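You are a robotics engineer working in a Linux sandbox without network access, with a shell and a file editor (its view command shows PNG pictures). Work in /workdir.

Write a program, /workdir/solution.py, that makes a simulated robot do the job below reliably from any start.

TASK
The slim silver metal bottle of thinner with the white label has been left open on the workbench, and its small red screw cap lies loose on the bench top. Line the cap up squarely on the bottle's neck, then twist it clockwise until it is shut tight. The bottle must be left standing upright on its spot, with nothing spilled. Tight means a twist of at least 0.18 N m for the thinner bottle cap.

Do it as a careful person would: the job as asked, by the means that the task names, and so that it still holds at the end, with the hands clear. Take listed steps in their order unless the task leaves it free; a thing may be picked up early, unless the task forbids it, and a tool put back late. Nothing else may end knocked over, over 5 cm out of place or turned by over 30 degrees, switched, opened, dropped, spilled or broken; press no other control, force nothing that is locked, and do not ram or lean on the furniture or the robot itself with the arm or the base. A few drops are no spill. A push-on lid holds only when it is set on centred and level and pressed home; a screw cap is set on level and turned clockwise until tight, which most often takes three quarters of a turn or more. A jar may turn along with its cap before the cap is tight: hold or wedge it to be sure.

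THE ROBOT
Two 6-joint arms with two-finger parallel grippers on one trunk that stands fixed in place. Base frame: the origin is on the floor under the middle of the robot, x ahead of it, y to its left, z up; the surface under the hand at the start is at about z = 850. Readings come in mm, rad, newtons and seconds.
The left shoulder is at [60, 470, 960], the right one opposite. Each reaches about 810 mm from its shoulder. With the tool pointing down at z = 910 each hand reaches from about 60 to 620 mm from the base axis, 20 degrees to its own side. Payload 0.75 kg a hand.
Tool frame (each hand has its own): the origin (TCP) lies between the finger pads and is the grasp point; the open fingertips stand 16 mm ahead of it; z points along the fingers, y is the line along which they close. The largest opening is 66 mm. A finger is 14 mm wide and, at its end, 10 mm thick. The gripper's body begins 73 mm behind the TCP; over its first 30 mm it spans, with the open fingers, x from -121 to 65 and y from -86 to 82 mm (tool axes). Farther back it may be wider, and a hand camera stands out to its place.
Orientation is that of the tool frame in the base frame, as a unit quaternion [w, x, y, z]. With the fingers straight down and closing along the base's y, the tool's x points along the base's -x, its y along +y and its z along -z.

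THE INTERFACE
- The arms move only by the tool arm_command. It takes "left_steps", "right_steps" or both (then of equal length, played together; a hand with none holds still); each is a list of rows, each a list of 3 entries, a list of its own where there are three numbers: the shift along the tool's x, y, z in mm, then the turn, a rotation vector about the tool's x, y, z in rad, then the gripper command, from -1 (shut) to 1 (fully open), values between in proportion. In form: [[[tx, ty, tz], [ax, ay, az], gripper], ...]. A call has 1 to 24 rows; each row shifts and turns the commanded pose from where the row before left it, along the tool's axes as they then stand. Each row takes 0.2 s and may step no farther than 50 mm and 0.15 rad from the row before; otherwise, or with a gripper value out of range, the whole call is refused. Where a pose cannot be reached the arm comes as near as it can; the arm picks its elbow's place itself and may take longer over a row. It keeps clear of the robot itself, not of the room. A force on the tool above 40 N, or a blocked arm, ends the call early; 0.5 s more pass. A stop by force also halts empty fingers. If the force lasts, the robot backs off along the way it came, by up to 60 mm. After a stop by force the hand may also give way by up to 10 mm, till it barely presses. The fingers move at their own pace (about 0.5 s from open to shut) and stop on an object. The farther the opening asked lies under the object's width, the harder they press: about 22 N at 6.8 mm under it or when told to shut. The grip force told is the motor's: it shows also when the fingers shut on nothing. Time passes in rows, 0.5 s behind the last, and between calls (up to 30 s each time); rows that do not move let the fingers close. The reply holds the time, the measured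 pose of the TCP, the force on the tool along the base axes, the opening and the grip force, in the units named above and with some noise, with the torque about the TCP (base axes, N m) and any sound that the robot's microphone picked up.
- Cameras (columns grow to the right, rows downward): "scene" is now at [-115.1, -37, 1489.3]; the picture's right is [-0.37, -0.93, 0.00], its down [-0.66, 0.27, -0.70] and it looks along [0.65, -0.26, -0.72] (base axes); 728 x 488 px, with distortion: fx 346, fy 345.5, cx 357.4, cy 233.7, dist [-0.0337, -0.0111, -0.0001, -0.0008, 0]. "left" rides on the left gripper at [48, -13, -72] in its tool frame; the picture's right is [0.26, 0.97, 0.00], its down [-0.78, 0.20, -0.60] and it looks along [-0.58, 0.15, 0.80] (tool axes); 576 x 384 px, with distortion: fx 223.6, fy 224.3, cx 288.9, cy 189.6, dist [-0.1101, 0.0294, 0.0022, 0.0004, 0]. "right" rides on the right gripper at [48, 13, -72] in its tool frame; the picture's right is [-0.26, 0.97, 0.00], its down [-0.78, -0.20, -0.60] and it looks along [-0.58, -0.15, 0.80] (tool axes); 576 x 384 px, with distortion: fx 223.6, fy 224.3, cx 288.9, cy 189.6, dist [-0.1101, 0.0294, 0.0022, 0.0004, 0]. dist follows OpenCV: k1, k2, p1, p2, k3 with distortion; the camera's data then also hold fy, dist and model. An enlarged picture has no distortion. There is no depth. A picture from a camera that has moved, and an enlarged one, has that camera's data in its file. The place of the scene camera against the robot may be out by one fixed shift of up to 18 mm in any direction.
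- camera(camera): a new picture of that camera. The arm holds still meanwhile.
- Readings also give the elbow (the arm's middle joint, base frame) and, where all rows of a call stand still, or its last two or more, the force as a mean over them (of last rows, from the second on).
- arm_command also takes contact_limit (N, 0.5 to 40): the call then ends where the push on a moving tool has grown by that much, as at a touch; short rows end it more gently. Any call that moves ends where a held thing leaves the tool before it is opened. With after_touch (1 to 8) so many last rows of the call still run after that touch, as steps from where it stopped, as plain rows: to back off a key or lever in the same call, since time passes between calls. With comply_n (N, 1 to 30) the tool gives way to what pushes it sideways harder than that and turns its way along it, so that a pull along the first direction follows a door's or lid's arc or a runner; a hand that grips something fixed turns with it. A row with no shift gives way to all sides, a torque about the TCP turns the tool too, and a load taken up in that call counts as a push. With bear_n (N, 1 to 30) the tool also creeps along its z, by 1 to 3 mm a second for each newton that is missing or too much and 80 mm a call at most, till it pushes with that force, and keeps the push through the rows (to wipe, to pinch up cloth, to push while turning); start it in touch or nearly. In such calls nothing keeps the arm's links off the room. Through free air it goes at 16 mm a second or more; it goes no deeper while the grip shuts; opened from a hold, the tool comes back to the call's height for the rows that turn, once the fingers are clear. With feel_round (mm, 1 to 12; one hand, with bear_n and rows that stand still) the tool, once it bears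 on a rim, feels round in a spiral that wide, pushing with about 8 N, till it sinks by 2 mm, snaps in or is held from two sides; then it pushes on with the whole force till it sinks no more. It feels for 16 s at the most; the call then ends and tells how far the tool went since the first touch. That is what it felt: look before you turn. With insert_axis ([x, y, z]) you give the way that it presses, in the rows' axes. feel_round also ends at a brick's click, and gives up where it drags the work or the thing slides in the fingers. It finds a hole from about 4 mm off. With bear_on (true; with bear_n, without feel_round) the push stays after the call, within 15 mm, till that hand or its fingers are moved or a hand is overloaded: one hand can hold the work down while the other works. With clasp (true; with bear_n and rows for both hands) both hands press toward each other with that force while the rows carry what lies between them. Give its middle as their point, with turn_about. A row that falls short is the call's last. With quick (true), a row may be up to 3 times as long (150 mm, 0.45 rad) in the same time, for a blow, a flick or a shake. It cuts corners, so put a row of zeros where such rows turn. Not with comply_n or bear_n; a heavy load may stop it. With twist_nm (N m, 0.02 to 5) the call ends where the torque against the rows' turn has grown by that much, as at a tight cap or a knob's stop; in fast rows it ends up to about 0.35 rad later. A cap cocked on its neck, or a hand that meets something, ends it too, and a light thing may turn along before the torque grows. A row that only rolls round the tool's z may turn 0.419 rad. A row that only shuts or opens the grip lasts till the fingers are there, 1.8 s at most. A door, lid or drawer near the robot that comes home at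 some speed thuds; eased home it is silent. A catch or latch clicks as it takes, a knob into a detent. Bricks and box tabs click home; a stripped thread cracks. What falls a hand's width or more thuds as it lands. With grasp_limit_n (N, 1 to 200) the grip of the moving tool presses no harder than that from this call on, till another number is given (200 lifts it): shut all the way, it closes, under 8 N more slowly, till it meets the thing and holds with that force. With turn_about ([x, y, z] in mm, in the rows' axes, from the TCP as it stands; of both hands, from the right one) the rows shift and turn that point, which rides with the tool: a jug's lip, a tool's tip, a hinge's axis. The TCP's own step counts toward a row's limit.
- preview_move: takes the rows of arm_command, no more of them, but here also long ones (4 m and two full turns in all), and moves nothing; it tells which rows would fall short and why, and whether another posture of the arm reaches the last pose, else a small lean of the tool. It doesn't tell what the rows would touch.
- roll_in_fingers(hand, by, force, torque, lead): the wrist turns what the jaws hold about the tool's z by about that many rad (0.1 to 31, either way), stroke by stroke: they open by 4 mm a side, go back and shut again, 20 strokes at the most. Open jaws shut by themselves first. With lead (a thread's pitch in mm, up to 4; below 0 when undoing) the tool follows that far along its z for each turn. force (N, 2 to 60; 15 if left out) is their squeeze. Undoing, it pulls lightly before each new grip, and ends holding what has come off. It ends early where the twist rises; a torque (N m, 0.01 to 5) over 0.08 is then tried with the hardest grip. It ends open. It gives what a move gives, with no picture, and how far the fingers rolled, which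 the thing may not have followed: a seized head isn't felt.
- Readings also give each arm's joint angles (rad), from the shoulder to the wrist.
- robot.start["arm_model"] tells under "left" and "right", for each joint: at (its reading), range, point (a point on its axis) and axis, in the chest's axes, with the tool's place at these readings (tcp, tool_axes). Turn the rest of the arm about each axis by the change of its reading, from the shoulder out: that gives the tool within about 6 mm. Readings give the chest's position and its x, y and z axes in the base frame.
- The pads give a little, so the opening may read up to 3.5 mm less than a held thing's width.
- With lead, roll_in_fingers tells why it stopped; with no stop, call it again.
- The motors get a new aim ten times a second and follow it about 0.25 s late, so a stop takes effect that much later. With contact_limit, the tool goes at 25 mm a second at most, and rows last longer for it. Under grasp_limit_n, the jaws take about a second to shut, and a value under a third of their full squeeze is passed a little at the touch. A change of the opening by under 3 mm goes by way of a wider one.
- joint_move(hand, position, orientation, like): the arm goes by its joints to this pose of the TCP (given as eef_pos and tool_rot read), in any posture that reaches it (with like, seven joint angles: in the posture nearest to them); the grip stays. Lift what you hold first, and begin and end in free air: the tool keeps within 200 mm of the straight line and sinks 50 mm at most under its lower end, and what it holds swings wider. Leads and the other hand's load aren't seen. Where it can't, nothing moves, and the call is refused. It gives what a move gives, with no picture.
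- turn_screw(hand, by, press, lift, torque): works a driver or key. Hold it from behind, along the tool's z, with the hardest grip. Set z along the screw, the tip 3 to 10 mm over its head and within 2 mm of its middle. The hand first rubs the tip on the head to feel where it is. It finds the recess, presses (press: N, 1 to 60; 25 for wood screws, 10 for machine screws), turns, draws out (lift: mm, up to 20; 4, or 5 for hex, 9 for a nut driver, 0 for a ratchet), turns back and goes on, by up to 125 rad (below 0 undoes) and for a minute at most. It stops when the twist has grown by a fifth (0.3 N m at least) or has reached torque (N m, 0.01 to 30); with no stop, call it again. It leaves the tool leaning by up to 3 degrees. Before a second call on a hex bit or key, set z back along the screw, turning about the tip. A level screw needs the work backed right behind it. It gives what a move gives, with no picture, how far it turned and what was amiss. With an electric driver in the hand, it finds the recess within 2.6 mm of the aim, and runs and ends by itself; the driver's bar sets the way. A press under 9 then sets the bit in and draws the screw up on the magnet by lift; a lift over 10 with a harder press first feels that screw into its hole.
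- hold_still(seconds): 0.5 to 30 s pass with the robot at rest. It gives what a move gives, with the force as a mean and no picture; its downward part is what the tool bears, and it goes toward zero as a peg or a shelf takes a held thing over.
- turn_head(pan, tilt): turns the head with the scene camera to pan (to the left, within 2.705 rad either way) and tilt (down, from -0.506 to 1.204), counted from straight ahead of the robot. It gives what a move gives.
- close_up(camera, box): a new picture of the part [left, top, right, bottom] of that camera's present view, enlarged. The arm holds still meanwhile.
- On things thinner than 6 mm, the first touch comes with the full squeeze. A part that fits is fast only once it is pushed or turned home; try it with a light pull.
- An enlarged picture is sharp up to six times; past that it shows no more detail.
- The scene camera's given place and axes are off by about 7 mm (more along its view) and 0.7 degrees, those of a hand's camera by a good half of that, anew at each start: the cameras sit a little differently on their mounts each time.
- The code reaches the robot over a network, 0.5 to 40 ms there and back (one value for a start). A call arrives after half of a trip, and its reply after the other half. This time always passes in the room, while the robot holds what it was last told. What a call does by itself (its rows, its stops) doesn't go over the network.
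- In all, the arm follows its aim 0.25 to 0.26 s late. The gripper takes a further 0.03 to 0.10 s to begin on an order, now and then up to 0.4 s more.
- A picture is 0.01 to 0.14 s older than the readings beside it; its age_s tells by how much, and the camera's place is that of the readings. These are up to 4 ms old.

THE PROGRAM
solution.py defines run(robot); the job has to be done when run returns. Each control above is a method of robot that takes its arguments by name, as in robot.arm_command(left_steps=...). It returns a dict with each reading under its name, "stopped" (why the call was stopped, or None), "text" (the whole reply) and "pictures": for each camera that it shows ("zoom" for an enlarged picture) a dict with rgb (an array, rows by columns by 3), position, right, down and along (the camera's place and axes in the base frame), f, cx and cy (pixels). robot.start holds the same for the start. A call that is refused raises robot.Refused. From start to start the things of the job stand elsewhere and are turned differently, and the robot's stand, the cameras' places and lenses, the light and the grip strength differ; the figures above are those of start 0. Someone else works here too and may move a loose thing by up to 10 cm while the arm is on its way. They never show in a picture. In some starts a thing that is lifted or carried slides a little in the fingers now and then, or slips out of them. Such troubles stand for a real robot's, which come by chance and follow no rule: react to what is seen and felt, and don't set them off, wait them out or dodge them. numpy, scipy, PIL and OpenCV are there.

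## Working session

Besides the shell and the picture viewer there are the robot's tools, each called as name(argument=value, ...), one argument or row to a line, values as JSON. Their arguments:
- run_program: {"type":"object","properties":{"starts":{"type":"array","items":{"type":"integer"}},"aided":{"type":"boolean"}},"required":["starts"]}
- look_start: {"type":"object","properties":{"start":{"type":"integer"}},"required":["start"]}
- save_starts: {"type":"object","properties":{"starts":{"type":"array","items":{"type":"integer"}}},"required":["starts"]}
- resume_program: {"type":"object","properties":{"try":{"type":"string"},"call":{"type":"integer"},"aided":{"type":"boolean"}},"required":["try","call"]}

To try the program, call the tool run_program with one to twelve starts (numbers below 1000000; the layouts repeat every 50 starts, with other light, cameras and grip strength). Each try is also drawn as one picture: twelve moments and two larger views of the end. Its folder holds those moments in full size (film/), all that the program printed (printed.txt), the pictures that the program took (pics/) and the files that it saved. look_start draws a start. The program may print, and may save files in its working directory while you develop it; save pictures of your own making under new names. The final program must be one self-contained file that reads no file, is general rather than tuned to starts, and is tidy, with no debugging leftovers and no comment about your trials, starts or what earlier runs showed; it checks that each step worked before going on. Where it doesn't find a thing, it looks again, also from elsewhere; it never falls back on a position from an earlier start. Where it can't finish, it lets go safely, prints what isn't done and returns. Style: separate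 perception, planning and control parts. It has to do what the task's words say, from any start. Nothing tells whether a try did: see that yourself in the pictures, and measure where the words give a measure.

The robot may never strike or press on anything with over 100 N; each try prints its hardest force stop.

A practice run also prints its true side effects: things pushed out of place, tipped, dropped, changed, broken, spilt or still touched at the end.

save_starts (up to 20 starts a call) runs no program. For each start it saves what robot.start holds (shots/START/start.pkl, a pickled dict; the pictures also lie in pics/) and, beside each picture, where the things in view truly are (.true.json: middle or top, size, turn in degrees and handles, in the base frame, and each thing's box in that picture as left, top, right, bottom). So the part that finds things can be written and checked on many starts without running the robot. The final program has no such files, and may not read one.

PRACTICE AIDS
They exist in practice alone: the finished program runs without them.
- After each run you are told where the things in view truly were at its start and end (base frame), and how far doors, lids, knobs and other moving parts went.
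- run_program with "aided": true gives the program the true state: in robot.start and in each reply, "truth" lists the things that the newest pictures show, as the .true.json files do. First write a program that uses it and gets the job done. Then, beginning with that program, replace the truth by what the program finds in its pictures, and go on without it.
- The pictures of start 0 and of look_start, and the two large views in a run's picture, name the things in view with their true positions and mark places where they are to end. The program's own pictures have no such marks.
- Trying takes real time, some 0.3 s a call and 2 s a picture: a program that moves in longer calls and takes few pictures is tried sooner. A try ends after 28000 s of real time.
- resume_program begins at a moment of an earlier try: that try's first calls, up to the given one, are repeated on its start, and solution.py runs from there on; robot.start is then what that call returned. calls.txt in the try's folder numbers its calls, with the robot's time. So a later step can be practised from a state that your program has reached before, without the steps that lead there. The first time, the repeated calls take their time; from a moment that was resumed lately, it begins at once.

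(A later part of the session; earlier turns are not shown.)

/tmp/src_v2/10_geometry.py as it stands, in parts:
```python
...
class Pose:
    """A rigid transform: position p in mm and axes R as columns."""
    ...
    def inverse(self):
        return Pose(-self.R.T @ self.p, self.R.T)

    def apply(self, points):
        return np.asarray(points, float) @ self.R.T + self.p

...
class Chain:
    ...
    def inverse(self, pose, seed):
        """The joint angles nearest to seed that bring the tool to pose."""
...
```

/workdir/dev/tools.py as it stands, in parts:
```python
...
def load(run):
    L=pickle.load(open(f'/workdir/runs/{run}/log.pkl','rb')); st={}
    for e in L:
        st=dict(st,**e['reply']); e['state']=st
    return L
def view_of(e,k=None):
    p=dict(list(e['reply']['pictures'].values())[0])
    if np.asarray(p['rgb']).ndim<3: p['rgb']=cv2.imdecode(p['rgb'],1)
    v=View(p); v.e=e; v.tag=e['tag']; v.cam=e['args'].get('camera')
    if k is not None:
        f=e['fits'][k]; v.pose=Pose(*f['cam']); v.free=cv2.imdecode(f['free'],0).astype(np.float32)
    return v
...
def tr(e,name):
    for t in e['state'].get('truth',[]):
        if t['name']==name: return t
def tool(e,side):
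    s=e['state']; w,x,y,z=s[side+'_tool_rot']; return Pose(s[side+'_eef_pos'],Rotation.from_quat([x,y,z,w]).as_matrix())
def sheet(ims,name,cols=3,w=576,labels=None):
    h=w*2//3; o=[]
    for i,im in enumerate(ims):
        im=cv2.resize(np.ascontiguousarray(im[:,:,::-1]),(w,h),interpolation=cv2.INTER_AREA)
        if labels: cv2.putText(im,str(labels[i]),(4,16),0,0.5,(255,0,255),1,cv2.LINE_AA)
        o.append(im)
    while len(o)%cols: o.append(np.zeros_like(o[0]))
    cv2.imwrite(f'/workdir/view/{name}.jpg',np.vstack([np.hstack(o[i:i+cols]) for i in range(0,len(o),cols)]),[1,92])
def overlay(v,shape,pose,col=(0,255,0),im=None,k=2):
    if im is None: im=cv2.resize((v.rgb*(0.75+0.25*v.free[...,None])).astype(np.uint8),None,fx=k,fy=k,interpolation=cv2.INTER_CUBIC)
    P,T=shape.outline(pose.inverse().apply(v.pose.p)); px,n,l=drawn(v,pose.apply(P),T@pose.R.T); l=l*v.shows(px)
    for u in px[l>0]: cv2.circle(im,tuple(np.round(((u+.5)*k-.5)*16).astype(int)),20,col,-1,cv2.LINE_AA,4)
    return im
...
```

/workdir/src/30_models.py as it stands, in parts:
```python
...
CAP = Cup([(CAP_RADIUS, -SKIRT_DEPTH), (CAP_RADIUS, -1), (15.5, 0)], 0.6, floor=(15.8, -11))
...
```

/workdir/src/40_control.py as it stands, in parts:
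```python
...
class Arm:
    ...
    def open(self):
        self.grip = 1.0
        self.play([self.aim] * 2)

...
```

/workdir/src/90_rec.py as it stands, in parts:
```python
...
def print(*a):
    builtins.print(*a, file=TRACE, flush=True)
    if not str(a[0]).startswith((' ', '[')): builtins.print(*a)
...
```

View /workdir/view/a.jpg

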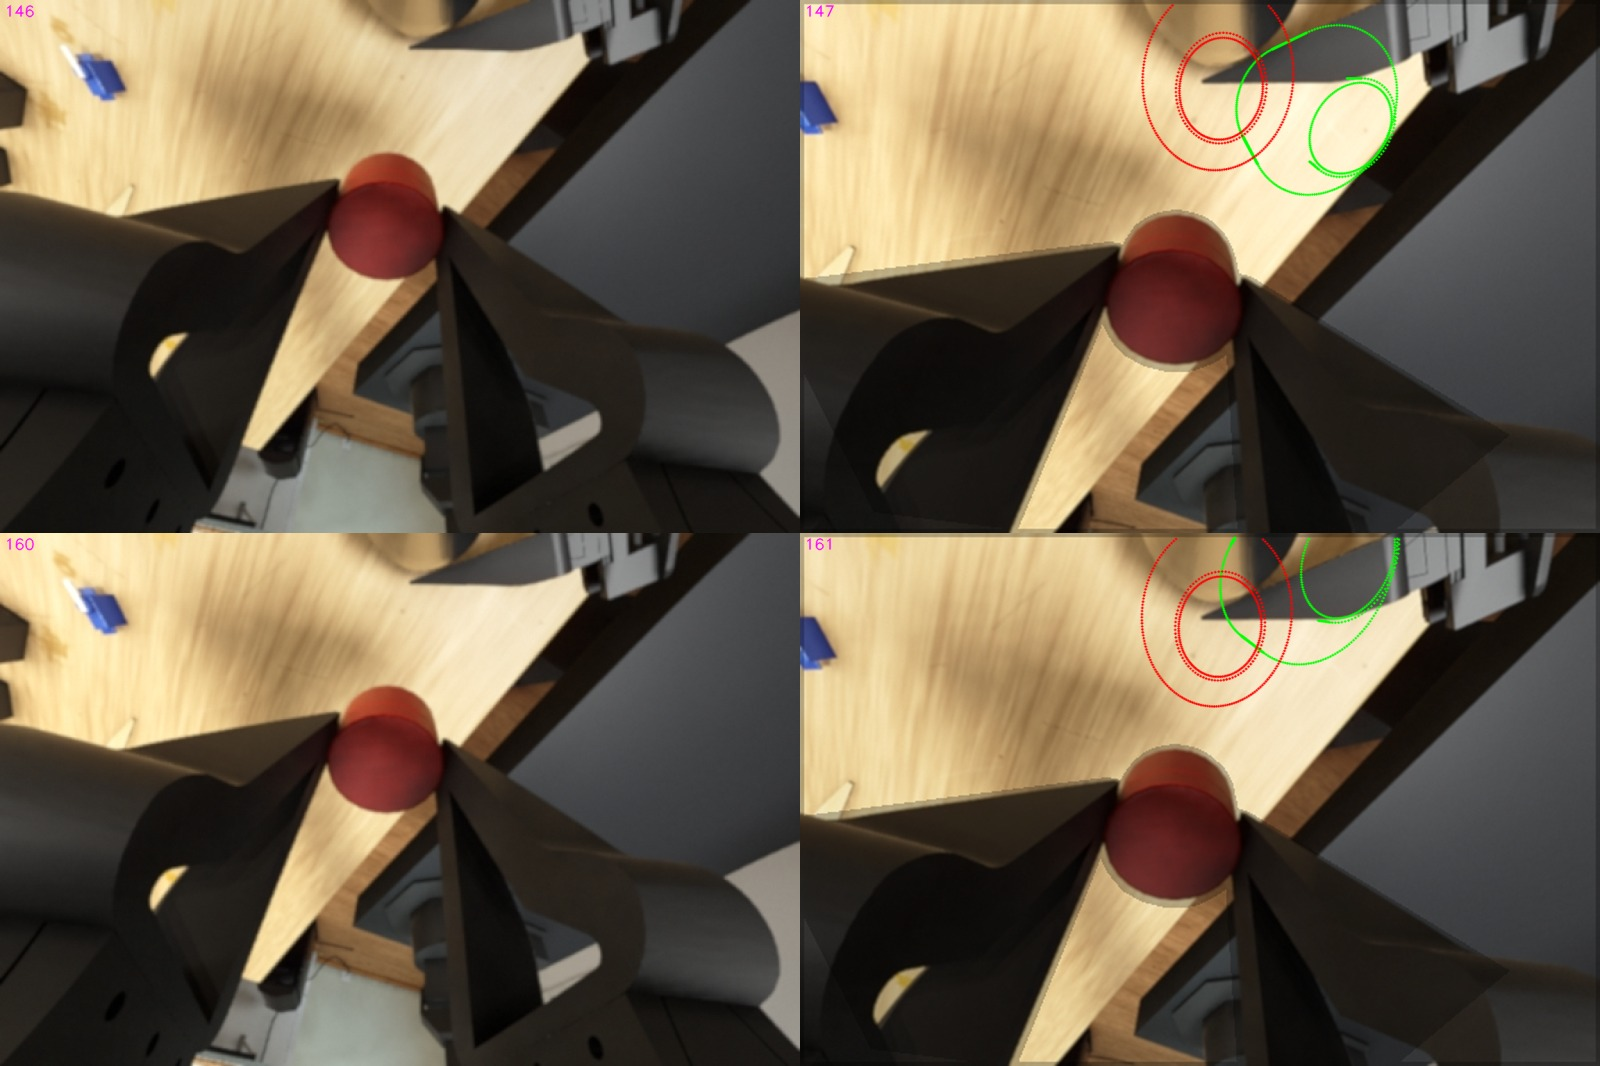

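```bash
cd /workdir && cat > /tmp/st.py <<'E'
exec(open('/workdir/dev/tools.py').read())
import os
for r in sorted(glob.glob('runs/01[89]_*')+glob.glob('runs/02*')):
    if not os.path.exists(r+'/log.pkl'): continue
    L=load(r[5:])
    for i,e in enumerate(L):
        if 'seat' in e['tag'] and len(e.get('fits',[]))==2 and np.max(e['fits'][1]['shift'])>10:
            f=e['fits'][1]; T=tool(e,'left')
            print(r[5:],i,'sup %.2f'%f['support'],'d tool',T.R.T@(f['pose'][0]-f['guess'][0]), 'neck in tool',T.inverse().apply(f['pose'][0])); break
E
python3 /tmp/st.py
```

```text
018_start0 94 sup 0.83 d tool [  2.94 -21.55   0.58] neck in tool [ 28.81 -19.99  67.51]
018_start3 91 sup 0.80 d tool [13.5  -5.48 -0.11] neck in tool [39.35 -3.79 67.22]
019_start1 116 sup 0.74 d tool [-9.8  16.06 -0.5 ] neck in tool [16.03 15.36 67.49]
019_start11 104 sup 0.79 d tool [-12.66   4.15   2.01] neck in tool [15.08  5.83 65.59]
019_start12 130 sup 0.74 d tool [-14.76   9.97   2.12] neck in tool [ 9.64 10.86 74.16]
019_start2 92 sup 0.73 d tool [-17.51  10.33  -0.46] neck in tool [ 8.01 13.13 68.94]
019_start22 98 sup 0.78 d tool [ 10.91 -26.38  -1.06] neck in tool [ 38.71 -26.44  61.82]
019_start36 161 sup 0.82 d tool [12.09 26.35 -1.76] neck in tool [38.92 26.55 66.98]
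019_start4 89 sup 0.79 d tool [-1.73 -3.5   0.98] neck in tool [25.19 -2.9  69.09]
019_start47 115 sup 0.84 d tool [ 8.77  1.12 -0.68] neck in tool [34.38  2.34 69.07]
019_start5 99 sup 0.86 d tool [ -8.27 -10.41   0.69] neck in tool [ 18.81 -10.92  69.33]
019_start6 138 sup 0.39 d tool [ 3.15 -2.29 -2.25] neck in tool [30.16 -2.06 67.84]
019_start7 92 sup 0.79 d tool [-6.7   2.26  1.31] neck in tool [19.25  3.57 72.92]
019_start8 108 sup 0.79 d tool [ 4.7  -4.05  0.1 ] neck in tool [32.48 -3.68 68.87]
021_start10 100 sup 0.60 d tool [12.66  5.33  0.14] neck in tool [58.07  8.13 65.33]
021_start13 110 sup 0.63 d tool [ 2.25 -4.52  1.97] neck in tool [46.12 -2.48 74.23]
021_start14 101 sup 0.56 d tool [ 5.36 -0.05 -1.89] neck in tool [52.84  2.82 65.27]
021_start15 107 sup 0.62 d tool [  9.17 -24.12   0.46] neck in tool [ 55.27 -22.85  68.81]
021_start16 88 sup 0.54 d tool [-9.75  9.57  0.18] neck in tool [35.45 10.83 69.76]
021_start18 112 sup 0.59 d tool [ 16.65 -18.11   0.46] neck in tool [ 61.35 -17.18  69.22]
021_start19 102 sup 0.61 d tool [-6.35  2.7   2.3 ] neck in tool [39.15  3.05 71.66]
021_start20 120 sup 0.64 d tool [-3.48 14.12 -1.14] neck in tool [42.41 14.59 69.66]
021_start21 87 sup 0.58 d tool [ 3.35 -3.62  0.83] neck in tool [50.18 -3.58 69.65]
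021_start36 125 sup 0.60 d tool [ 4.38  4.92 -1.71] neck in tool [52.05  3.73 66.35]
021_start9 98 sup 0.56 d tool [14.56 -9.56  1.79] neck in tool [58.99 -8.   69.42]
024_start24 109 sup 0.56 d tool [-7.02  7.04 -1.1 ] neck in tool [38.95  8.7  68.85]
024_start26 104 sup 0.60 d tool [ 4.78  8.59 -0.42] neck in tool [52.89  8.47 68.7 ]
024_start28 147 sup 0.62 d tool [-16.79   3.93   1.7 ] neck in tool [29.08  6.45 69.45]
024_start29 101 sup 0.58 d tool [-10.86  13.53   1.18] neck in tool [33.72 14.6  67.77]
025_start24 110 sup 0.58 d tool [-7.33  6.97 -0.92] neck in tool [41.03  8.63 70.33]
025_start26 105 sup 0.62 d tool [4.61 8.02 0.01] neck in tool [51.   8.1 64.3]
025_start29 85 sup 0.57 d tool [-10.59  14.18   1.53] neck in tool [38.18 15.91 65.3 ]
025_start31 147 sup 0.19 d tool [ 0.9  44.67  0.91] neck in tool [45.42 47.14 69.47]
025_start32 111 sup 0.56 d tool [-18.38  26.42   0.19] neck in tool [27.61 28.03 65.44]
025_start33 150 sup 0.58 d tool [-15.32   6.51  -0.88] neck in tool [31.37 10.44 64.34]
```

```bash
cd /workdir && grep -n "find cap" runs/025_start2[469]/trace.txt runs/025_start3[23]/trace.txt runs/024_start*/trace.txt | grep True | cut -c1-260 | head -70
```

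```text
runs/025_start24/trace.txt:20:     [37] find cap at [357.9  57.3 859. ]: True p [365.5  57.6 853.3] axis [0.0, -0.01, 1.0] | up, down, rim, other rim: 0.93/134 0.42/-51 0.31/-70 0.22/-128
runs/025_start24/trace.txt:91:     [126] find cap at [361.1 185.5 859. ]: True p [369.3 189.1 834.9] axis [-0.01, 0.01, -1.0] | up, down, rim, other rim: 0.70/62 0.81/190 0.64/51 0.41/-54
runs/025_start24/trace.txt:129:     [185] find cap at [433.  408.9 859. ]: True p [423.  416.7 858.5] axis [-0.61, 0.79, 0.01] | up, down, rim, other rim: 0.24/-77 0.22/-160 0.66/69 0.56/20
runs/025_start24/trace.txt:131:     [190] find cap at [405.6 408.2 859. ]: True p [395.1 417.4 857.6] axis [-0.64, 0.77, -0.02] | up, down, rim, other rim: 0.54/16 0.39/-88 0.72/159 0.80/139
runs/025_start24/trace.txt:154:     [230] find cap at [421.8 407.2 859. ]: True p [428.5 411.7 855.5] axis [0.0, -0.01, 1.0] | up, down, rim, other rim: 0.92/124 0.42/-48 0.40/-36 0.39/-64
runs/025_start26/trace.txt:20:     [43] find cap at [358.3  26.3 859. ]: True p [365.2  26.3 855.1] axis [-0.01, -0.01, 1.0] | up, down, rim, other rim: 0.91/133 0.44/-37 0.37/-50 0.22/-127
runs/025_start26/trace.txt:81:     [121] find cap at [363.8 230.9 859. ]: True p [369.8 232.7 855.3] axis [-0.01, -0.01, 1.0] | up, down, rim, other rim: 0.91/133 0.43/-44 0.41/-33 0.32/-114
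runs/025_start29/trace.txt:20:     [36] find cap at [316.8 116.2 859. ]: True p [318.7 115.5 861.4] axis [-0.01, -0.0, 1.0] | up, down, rim, other rim: 0.94/133 0.49/-7 0.33/-59 0.29/-90
runs/025_start29/trace.txt:72:     [99] find cap at [458.4 263.  859. ]: True p [447.5 271.4 862.7] axis [-0.53, 0.85, -0.02] | up, down, rim, other rim: 0.27/-62 0.22/-145 0.79/85 0.78/83
runs/025_start29/trace.txt:74:     [103] find cap at [426.7 271.6 859. ]: True p [433.2 259.6 857. ] axis [0.51, -0.86, -0.04] | up, down, rim, other rim: 0.35/-68 0.29/-172 0.76/204 0.88/193
runs/025_start29/trace.txt:89:     [134] find cap at [450.4 261.2 859. ]: True p [435.5 267.5 864.9] axis [-0.58, 0.81, -0.03] | up, down, rim, other rim: 0.27/-60 0.23/-136 0.85/103 0.71/82
runs/025_start29/trace.txt:91:     [138] find cap at [418.8 269.6 859. ]: True p [426.1 257.8 857.2] axis [0.56, -0.83, -0.04] | up, down, rim, other rim: 0.35/-67 0.28/-187 0.75/195 0.88/188
runs/025_start29/trace.txt:133:     [205] find cap at [415.2 237.3 859. ]: True p [398.8 240.  863.4] axis [-0.87, 0.49, -0.03] | up, down, rim, other rim: 0.28/-60 0.17/-181 0.87/119 0.76/108
runs/025_start29/trace.txt:135:     [209] find cap at [397.1 237.3 859. ]: True p [384.5 245.1 862.9] axis [-0.86, 0.51, -0.01] | up, down, rim, other rim: 0.28/-93 0.29/-172 0.85/172 0.72/166
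runs/025_start29/trace.txt:158:     [255] find cap at [422.5 418.1 859. ]: True p [424.9 418.6 860. ] axis [-0.01, -0.0, 1.0] | up, down, rim, other rim: 0.94/120 0.47/-15 0.44/-20 0.40/-54
runs/025_start32/trace.txt:20:     [36] find cap at [330.2   2.5 859. ]: True p [335.    1.9 857. ] axis [-0.01, -0.0, 1.0] | up, down, rim, other rim: 0.92/121 0.46/-25 0.35/-50 0.31/-98
runs/025_start32/trace.txt:168:     [219] find cap at [791.5 170.6 859. ]: True p [785.2 161.9 864. ] axis [0.0, -1.0, -0.01] | up, down, rim, other rim: 0.29/-56 0.24/-131 0.76/104 0.76/83
runs/025_start32/trace.txt:201:     [283] find cap at [792.  170.5 859. ]: True p [785.4 161.8 864.1] axis [0.0, -1.0, -0.01] | up, down, rim, other rim: 0.28/-59 0.27/-116 0.76/107 0.77/86
runs/025_start32/trace.txt:248:     [377] find cap at [792.2 171.1 859. ]: True p [785.4 162.  863.8] axis [0.0, -1.0, -0.01] | up, down, rim, other rim: 0.29/-56 0.25/-130 0.76/105 0.76/84
runs/025_start32/trace.txt:294:     [476] find cap at [790.8 171.6 859. ]: True p [785.1 162.2 864.3] axis [0.0, -1.0, -0.01] | up, down, rim, other rim: 0.30/-53 0.27/-120 0.75/104 0.77/86
runs/025_start32/trace.txt:323:     [533] find cap at [791.2 170.7 859. ]: True p [785.6 161.9 864. ] axis [-0.01, -1.0, -0.01] | up, down, rim, other rim: 0.28/-58 0.26/-125 0.76/106 0.78/89
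runs/025_start32/trace.txt:355:     [598] find cap at [792.  170.4 859. ]: True p [784.8 162.1 864. ] axis [0.0, -1.0, -0.01] | up, down, rim, other rim: 0.29/-55 0.27/-119 0.75/105 0.77/86
runs/025_start33/trace.txt:21:     [44] find cap at [404.1  51.8 859. ]: True p [406.7  51.6 861.9] axis [-0.01, 0.01, 1.0] | up, down, rim, other rim: 0.93/127 0.47/-17 0.43/-23 0.30/-112
runs/025_start33/trace.txt:74:     [114] find cap at [382.8 290.8 859. ]: True p [386.7 291.8 859.3] axis [-0.01, 0.0, 1.0] | up, down, rim, other rim: 0.91/125 0.46/-24 0.47/-9 0.37/-76
runs/024_start23/trace.txt:20:     [38] find cap at [392.2  30.6 859. ]: True p [388.6  28.8 868.1] axis [-0.02, -0.0, 1.0] | up, down, rim, other rim: 0.93/175 0.49/118 0.50/74 0.41/56
runs/024_start23/trace.txt:37:     [58] find cap at [415.3  12.3 859. ]: True p [413.3  12.6 851.9] axis [-0.01, -0.03, -1.0] | up, down, rim, other rim: 0.72/232 0.59/371 0.22/-21 0.21/-25
runs/024_start23/trace.txt:46:     [71] find cap at [392.2  30.6 859. ]: True p [388.5  28.8 868.2] axis [-0.02, -0.0, 1.0] | up, down, rim, other rim: 0.92/175 0.49/117 0.50/73 0.41/57
runs/024_start23/trace.txt:48:     [77] find cap at [414.2  13.4 859. ]: True p [412.7  13.  851.5] axis [-0.02, -0.03, -1.0] | up, down, rim, other rim: 0.73/237 0.61/393 0.21/-23 0.21/-31
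runs/024_start23/trace.txt:82:     [134] find cap at [392.1  30.5 859. ]: True p [388.6  28.8 868. ] axis [-0.02, -0.0, 1.0] | up, down, rim, other rim: 0.92/175 0.49/118 0.50/74 0.41/56
runs/024_start23/trace.txt:98:     [156] find cap at [414.3  13.  859. ]: True p [413.   12.8 852.1] axis [-0.01, -0.02, -1.0] | up, down, rim, other rim: 0.71/226 0.59/366 0.21/-29 0.20/-35
runs/024_start23/trace.txt:133:     [210] find cap at [392.2  30.5 859. ]: True p [388.6  28.8 868.1] axis [-0.02, -0.0, 1.0] | up, down, rim, other rim: 0.92/175 0.49/118 0.49/73 0.41/57
runs/024_start23/trace.txt:150:     [236] find cap at [414.3  13.6 859. ]: True p [412.8  13.1 851.9] axis [-0.01, -0.02, -1.0] | up, down, rim, other rim: 0.76/247 0.60/384 0.22/-21 0.21/-27
runs/024_start24/trace.txt:20:     [38] find cap at [357.8  57.4 859. ]: True p [365.3  57.7 853.2] axis [0.0, -0.01, 1.0] | up, down, rim, other rim: 0.93/208 0.42/100 0.31/20 0.26/-6
runs/024_start24/trace.txt:22:     [42] find cap at [338.8  63.1 859. ]: True p [336.1  64.5 854.7] axis [0.07, -0.06, 1.0] | up, down, rim, other rim: 0.74/226 0.49/209 0.27/6 0.22/-36
runs/024_start24/trace.txt:93:     [125] find cap at [286.4 235.  859. ]: True p [292.7 238.6 835.3] axis [-0.0, 0.01, -1.0] | up, down, rim, other rim: 0.69/114 0.83/358 0.57/126 0.36/67
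runs/024_start24/trace.txt:95:     [130] find cap at [262.4 238.3 859. ]: True p [260.7 237.1 848.6] axis [-0.04, -0.05, -1.0] | up, down, rim, other rim: 0.70/220 0.74/492 0.34/41 0.29/18
runs/024_start24/trace.txt:178:     [246] find cap at [440.2 330.3 859. ]: True p [448.5 334.6 836.6] axis [-0.01, 0.0, -1.0] | up, down, rim, other rim: 0.70/104 0.84/307 0.77/156 0.49/120
runs/024_start24/trace.txt:180:     [251] find cap at [424.5 331.  859. ]: True p [423.1 330.  846.9] axis [-0.03, -0.04, -1.0] | up, down, rim, other rim: 0.80/263 0.69/443 0.30/28 0.24/-9
runs/024_start24/trace.txt:195:     [286] find cap at [431.8 321.3 859. ]: True p [440.  324.9 836.6] axis [-0.01, 0.01, -1.0] | up, down, rim, other rim: 0.70/102 0.83/308 0.80/172 0.51/124
runs/024_start24/trace.txt:197:     [293] find cap at [415.1 322.5 859. ]: True p [414.2 320.1 847.1] axis [-0.02, -0.06, -1.0] | up, down, rim, other rim: 0.80/262 0.70/451 0.29/21 0.25/-7
runs/024_start24/trace.txt:212:     [326] find cap at [426.2 313.3 859. ]: True p [432.9 317.9 836. ] axis [-0.01, 0.0, -1.0] | up, down, rim, other rim: 0.71/105 0.83/308 0.78/172 0.49/122
runs/024_start24/trace.txt:214:     [332] find cap at [406.7 314.6 859. ]: True p [406.2 312.8 847.1] axis [-0.02, -0.06, -1.0] | up, down, rim, other rim: 0.80/261 0.70/454 0.30/25 0.28/8
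runs/024_start24/trace.txt:241:     [386] find cap at [426.2 313.3 859. ]: True p [432.8 317.8 836. ] axis [-0.01, 0.0, -1.0] | up, down, rim, other rim: 0.70/105 0.83/308 0.79/172 0.48/120
runs/024_start24/trace.txt:243:     [392] find cap at [407.2 314.5 859. ]: True p [406.4 312.8 847.7] axis [-0.02, -0.06, -1.0] | up, down, rim, other rim: 0.82/266 0.71/455 0.31/30 0.24/-8
runs/024_start24/trace.txt:270:     [448] find cap at [426.2 313.3 859. ]: True p [432.9 317.9 835.9] axis [-0.01, 0.0, -1.0] | up, down, rim, other rim: 0.71/105 0.83/307 0.79/172 0.49/124
runs/024_start24/trace.txt:272:     [454] find cap at [407.2 314.4 859. ]: True p [406.3 312.7 847.6] axis [-0.02, -0.06, -1.0] | up, down, rim, other rim: 0.81/262 0.70/447 0.30/25 0.24/-9
runs/024_start25/trace.txt:20:     [35] find cap at [415.6  -0.7 859. ]: True p [417.7  -2.4 861.2] axis [-0.0, 0.01, 1.0] | up, down, rim, other rim: 0.93/192 0.46/111 0.47/71 0.31/29
runs/024_start25/trace.txt:55:     [78] find cap at [415.6  -0.7 859. ]: True p [417.8  -2.4 861.1] axis [-0.0, 0.01, 1.0] | up, down, rim, other rim: 0.92/192 0.47/114 0.48/72 0.32/35
runs/024_start25/trace.txt:98:     [146] find cap at [415.6  -0.7 859. ]: True p [417.8  -2.4 861.1] axis [-0.0, 0.01, 1.0] | up, down, rim, other rim: 0.93/192 0.47/112 0.47/71 0.33/41
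runs/024_start25/trace.txt:147:     [217] find cap at [415.6  -0.7 859. ]: True p [417.8  -2.4 861.2] axis [-0.0, 0.01, 1.0] | up, down, rim, other rim: 0.93/192 0.47/113 0.47/71 0.37/39
runs/024_start25/trace.txt:170:     [252] find cap at [412.3   8.  859. ]: True p [409.    9.8 848.2] axis [-0.11, 0.07, -0.99] | up, down, rim, other rim: 0.64/193 0.58/335 0.25/-12 0.19/-37
runs/024_start26/trace.txt:20:     [43] find cap at [358.8  25.8 859. ]: True p [366.5  24.9 855. ] axis [-0.01, -0.0, 1.0] | up, down, rim, other rim: 0.91/212 0.42/109 0.37/42 0.26/2
runs/024_start26/trace.txt:22:     [47] find cap at [352.9  19.3 859. ]: True p [349.6  20.3 853.5] axis [0.05, -0.03, 1.0] | up, down, rim, other rim: 0.74/232 0.45/203 0.30/12 0.21/-36
runs/024_start26/trace.txt:92:     [140] find cap at [237.7 268.9 859. ]: True p [224.  282.3 867.8] axis [-1.0, 0.02, 0.0] | up, down, rim, other rim: 0.06/-108 0.11/-108 0.62/199 0.44/63
runs/024_start26/trace.txt:199:     [297] find cap at [345.3 161.4 859. ]: True p [349.7 164.1 838.5] axis [-0.01, 0.0, -1.0] | up, down, rim, other rim: 0.69/108 0.74/299 0.59/128 0.37/68
runs/024_start26/trace.txt:217:     [320] find cap at [334.8 154.4 859. ]: True p [334.7 153.3 846.4] axis [0.0, -0.0, -1.0] | up, down, rim, other rim: 0.76/253 0.71/465 0.29/20 0.23/-20
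runs/024_start26/trace.txt:285:     [431] find cap at [422.7 366.  859. ]: True p [436.9 363.9 855.3] axis [0.97, -0.26, -0.0] | up, down, rim, other rim: 0.25/-2 0.20/-30 0.75/254 0.79/189
runs/024_start26/trace.txt:327:     [482] find cap at [422.7 366.  859. ]: True p [436.9 363.8 855.4] axis [0.97, -0.26, -0.0] | up, down, rim, other rim: 0.25/-2 0.20/-31 0.75/253 0.79/189
runs/024_start26/trace.txt:350:     [514] find cap at [422.7 366.  859. ]: True p [436.8 363.8 855.4] axis [0.97, -0.26, -0.0] | up, down, rim, other rim: 0.25/-0 0.21/-28 0.75/253 0.79/188
runs/024_start27/trace.txt:20:     [37] find cap at [381.4 131.8 859. ]: True p [388.3 132.3 855.4] axis [-0.01, -0.01, 1.0] | up, down, rim, other rim: 0.93/221 0.43/107 0.35/32 0.32/15
runs/024_start27/trace.txt:29:     [49] find cap at [381.4 131.8 859. ]: True p [388.3 132.3 855.4] axis [-0.01, -0.01, 1.0] | up, down, rim, other rim: 0.93/221 0.43/109 0.35/33 0.32/14
runs/024_start27/trace.txt:52:     [96] find cap at [381.4 131.8 859. ]: True p [388.3 132.3 855.4] axis [-0.01, -0.01, 1.0] | up, down, rim, other rim: 0.93/221 0.43/107 0.35/34 0.32/15
runs/024_start27/trace.txt:75:     [141] find cap at [381.4 131.8 859. ]: True p [388.3 132.3 855.4] axis [-0.01, -0.01, 1.0] | up, down, rim, other rim: 0.93/221 0.43/108 0.34/31 0.32/16
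runs/024_start28/trace.txt:20:     [40] find cap at [409.5 107.6 859. ]: True p [407.9 106.6 866.8] axis [-0.02, -0.01, 1.0] | up, down, rim, other rim: 0.94/224 0.47/136 0.48/83 0.40/67
runs/024_start28/trace.txt:29:     [51] find cap at [409.3 107.6 859. ]: True p [407.8 106.5 866.7] axis [-0.02, -0.01, 1.0] | up, down, rim, other rim: 0.94/224 0.47/136 0.48/83 0.40/65
runs/024_start28/trace.txt:31:     [55] find cap at [400.3 123.6 859. ]: True p [399.3 125.4 860.9] axis [0.01, -0.02, 1.0] | up, down, rim, other rim: 0.70/225 0.43/178 0.28/5 0.21/-29
runs/024_start28/trace.txt:79:     [115] find cap at [377.2 266.  859. ]: True p [374.6 264.2 866.4] axis [-0.02, -0.01, 1.0] | up, down, rim, other rim: 0.92/228 0.47/142 0.42/94 0.47/85
runs/024_start28/trace.txt:81:     [119] find cap at [365.9 280.8 859. ]: True p [364.5 281.5 861.4] axis [0.02, -0.02, 1.0] | up, down, rim, other rim: 0.72/231 0.52/221 0.31/14 0.20/-29
runs/024_start29/trace.txt:20:     [40] find cap at [317. 116. 859.]: True p [319.1 114.9 861.6] axis [-0.01, -0.0, 1.0] | up, down, rim, other rim: 0.95/211 0.49/131 0.35/33 0.31/27
runs/024_start29/trace.txt:29:     [52] find cap at [317. 116. 859.]: True p [319.1 114.9 861.6] axis [-0.01, -0.0, 1.0] | up, down, rim, other rim: 0.95/211 0.49/131 0.35/31 0.31/28
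```

```bash
cd /workdir && cat > /tmp/v29.py <<'E'
exec(open('/workdir/dev/tools.py').read())
ims=[];lab=[]
for run,cs in (('025_start24',(185,190)),('025_start29',(99,103,205,209))):
  L=load(run)
  for c in cs:
    e=L[c]; v=view_of(e,0); f=e['fits'][0]
    im=overlay(v,CAP,Pose(*f['pose']))
    ims+= [v.rgb, im]; lab+=[run+' %d'%c,c]
    print(run,c,tr(e,'thinner bottle cap'))
sheet(ims,'a',4,480,lab)
E
python3 /tmp/v29.py
```

```text
025_start24 185 {'name': 'thinner bottle cap', 'centre': [412.0, 423.0, 866.0], 'size': [33.0, 33.0, 12.0], 'yaw': -142.0, 'tilt': 90, 'foot_top_z': [844.0, 888.0]}
025_start24 190 {'name': 'thinner bottle cap', 'centre': [412.0, 423.0, 866.0], 'size': [33.0, 33.0, 12.0], 'yaw': -142.0, 'tilt': 90, 'foot_top_z': [844.0, 888.0]}
025_start29 99 {'name': 'thinner bottle cap', 'centre': [429.0, 270.0, 866.0], 'size': [33.0, 33.0, 12.0], 'yaw': 34.0, 'tilt': 90, 'foot_top_z': [847.0, 885.0]}
025_start29 103 {'name': 'thinner bottle cap', 'centre': [429.0, 270.0, 866.0], 'size': [33.0, 33.0, 12.0], 'yaw': 34.0, 'tilt': 90, 'foot_top_z': [847.0, 885.0]}
025_start29 205 {'name': 'thinner bottle cap', 'centre': [383.0, 241.0, 866.0], 'size': [33.0, 33.0, 12.0], 'yaw': -117.0, 'tilt': 90, 'foot_top_z': [844.0, 888.0]}
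025_start29 209 {'name': 'thinner bottle cap', 'centre': [383.0, 241.0, 866.0], 'size': [33.0, 33.0, 12.0], 'yaw': -117.0, 'tilt': 90, 'foot_top_z': [844.0, 888.0]}
```

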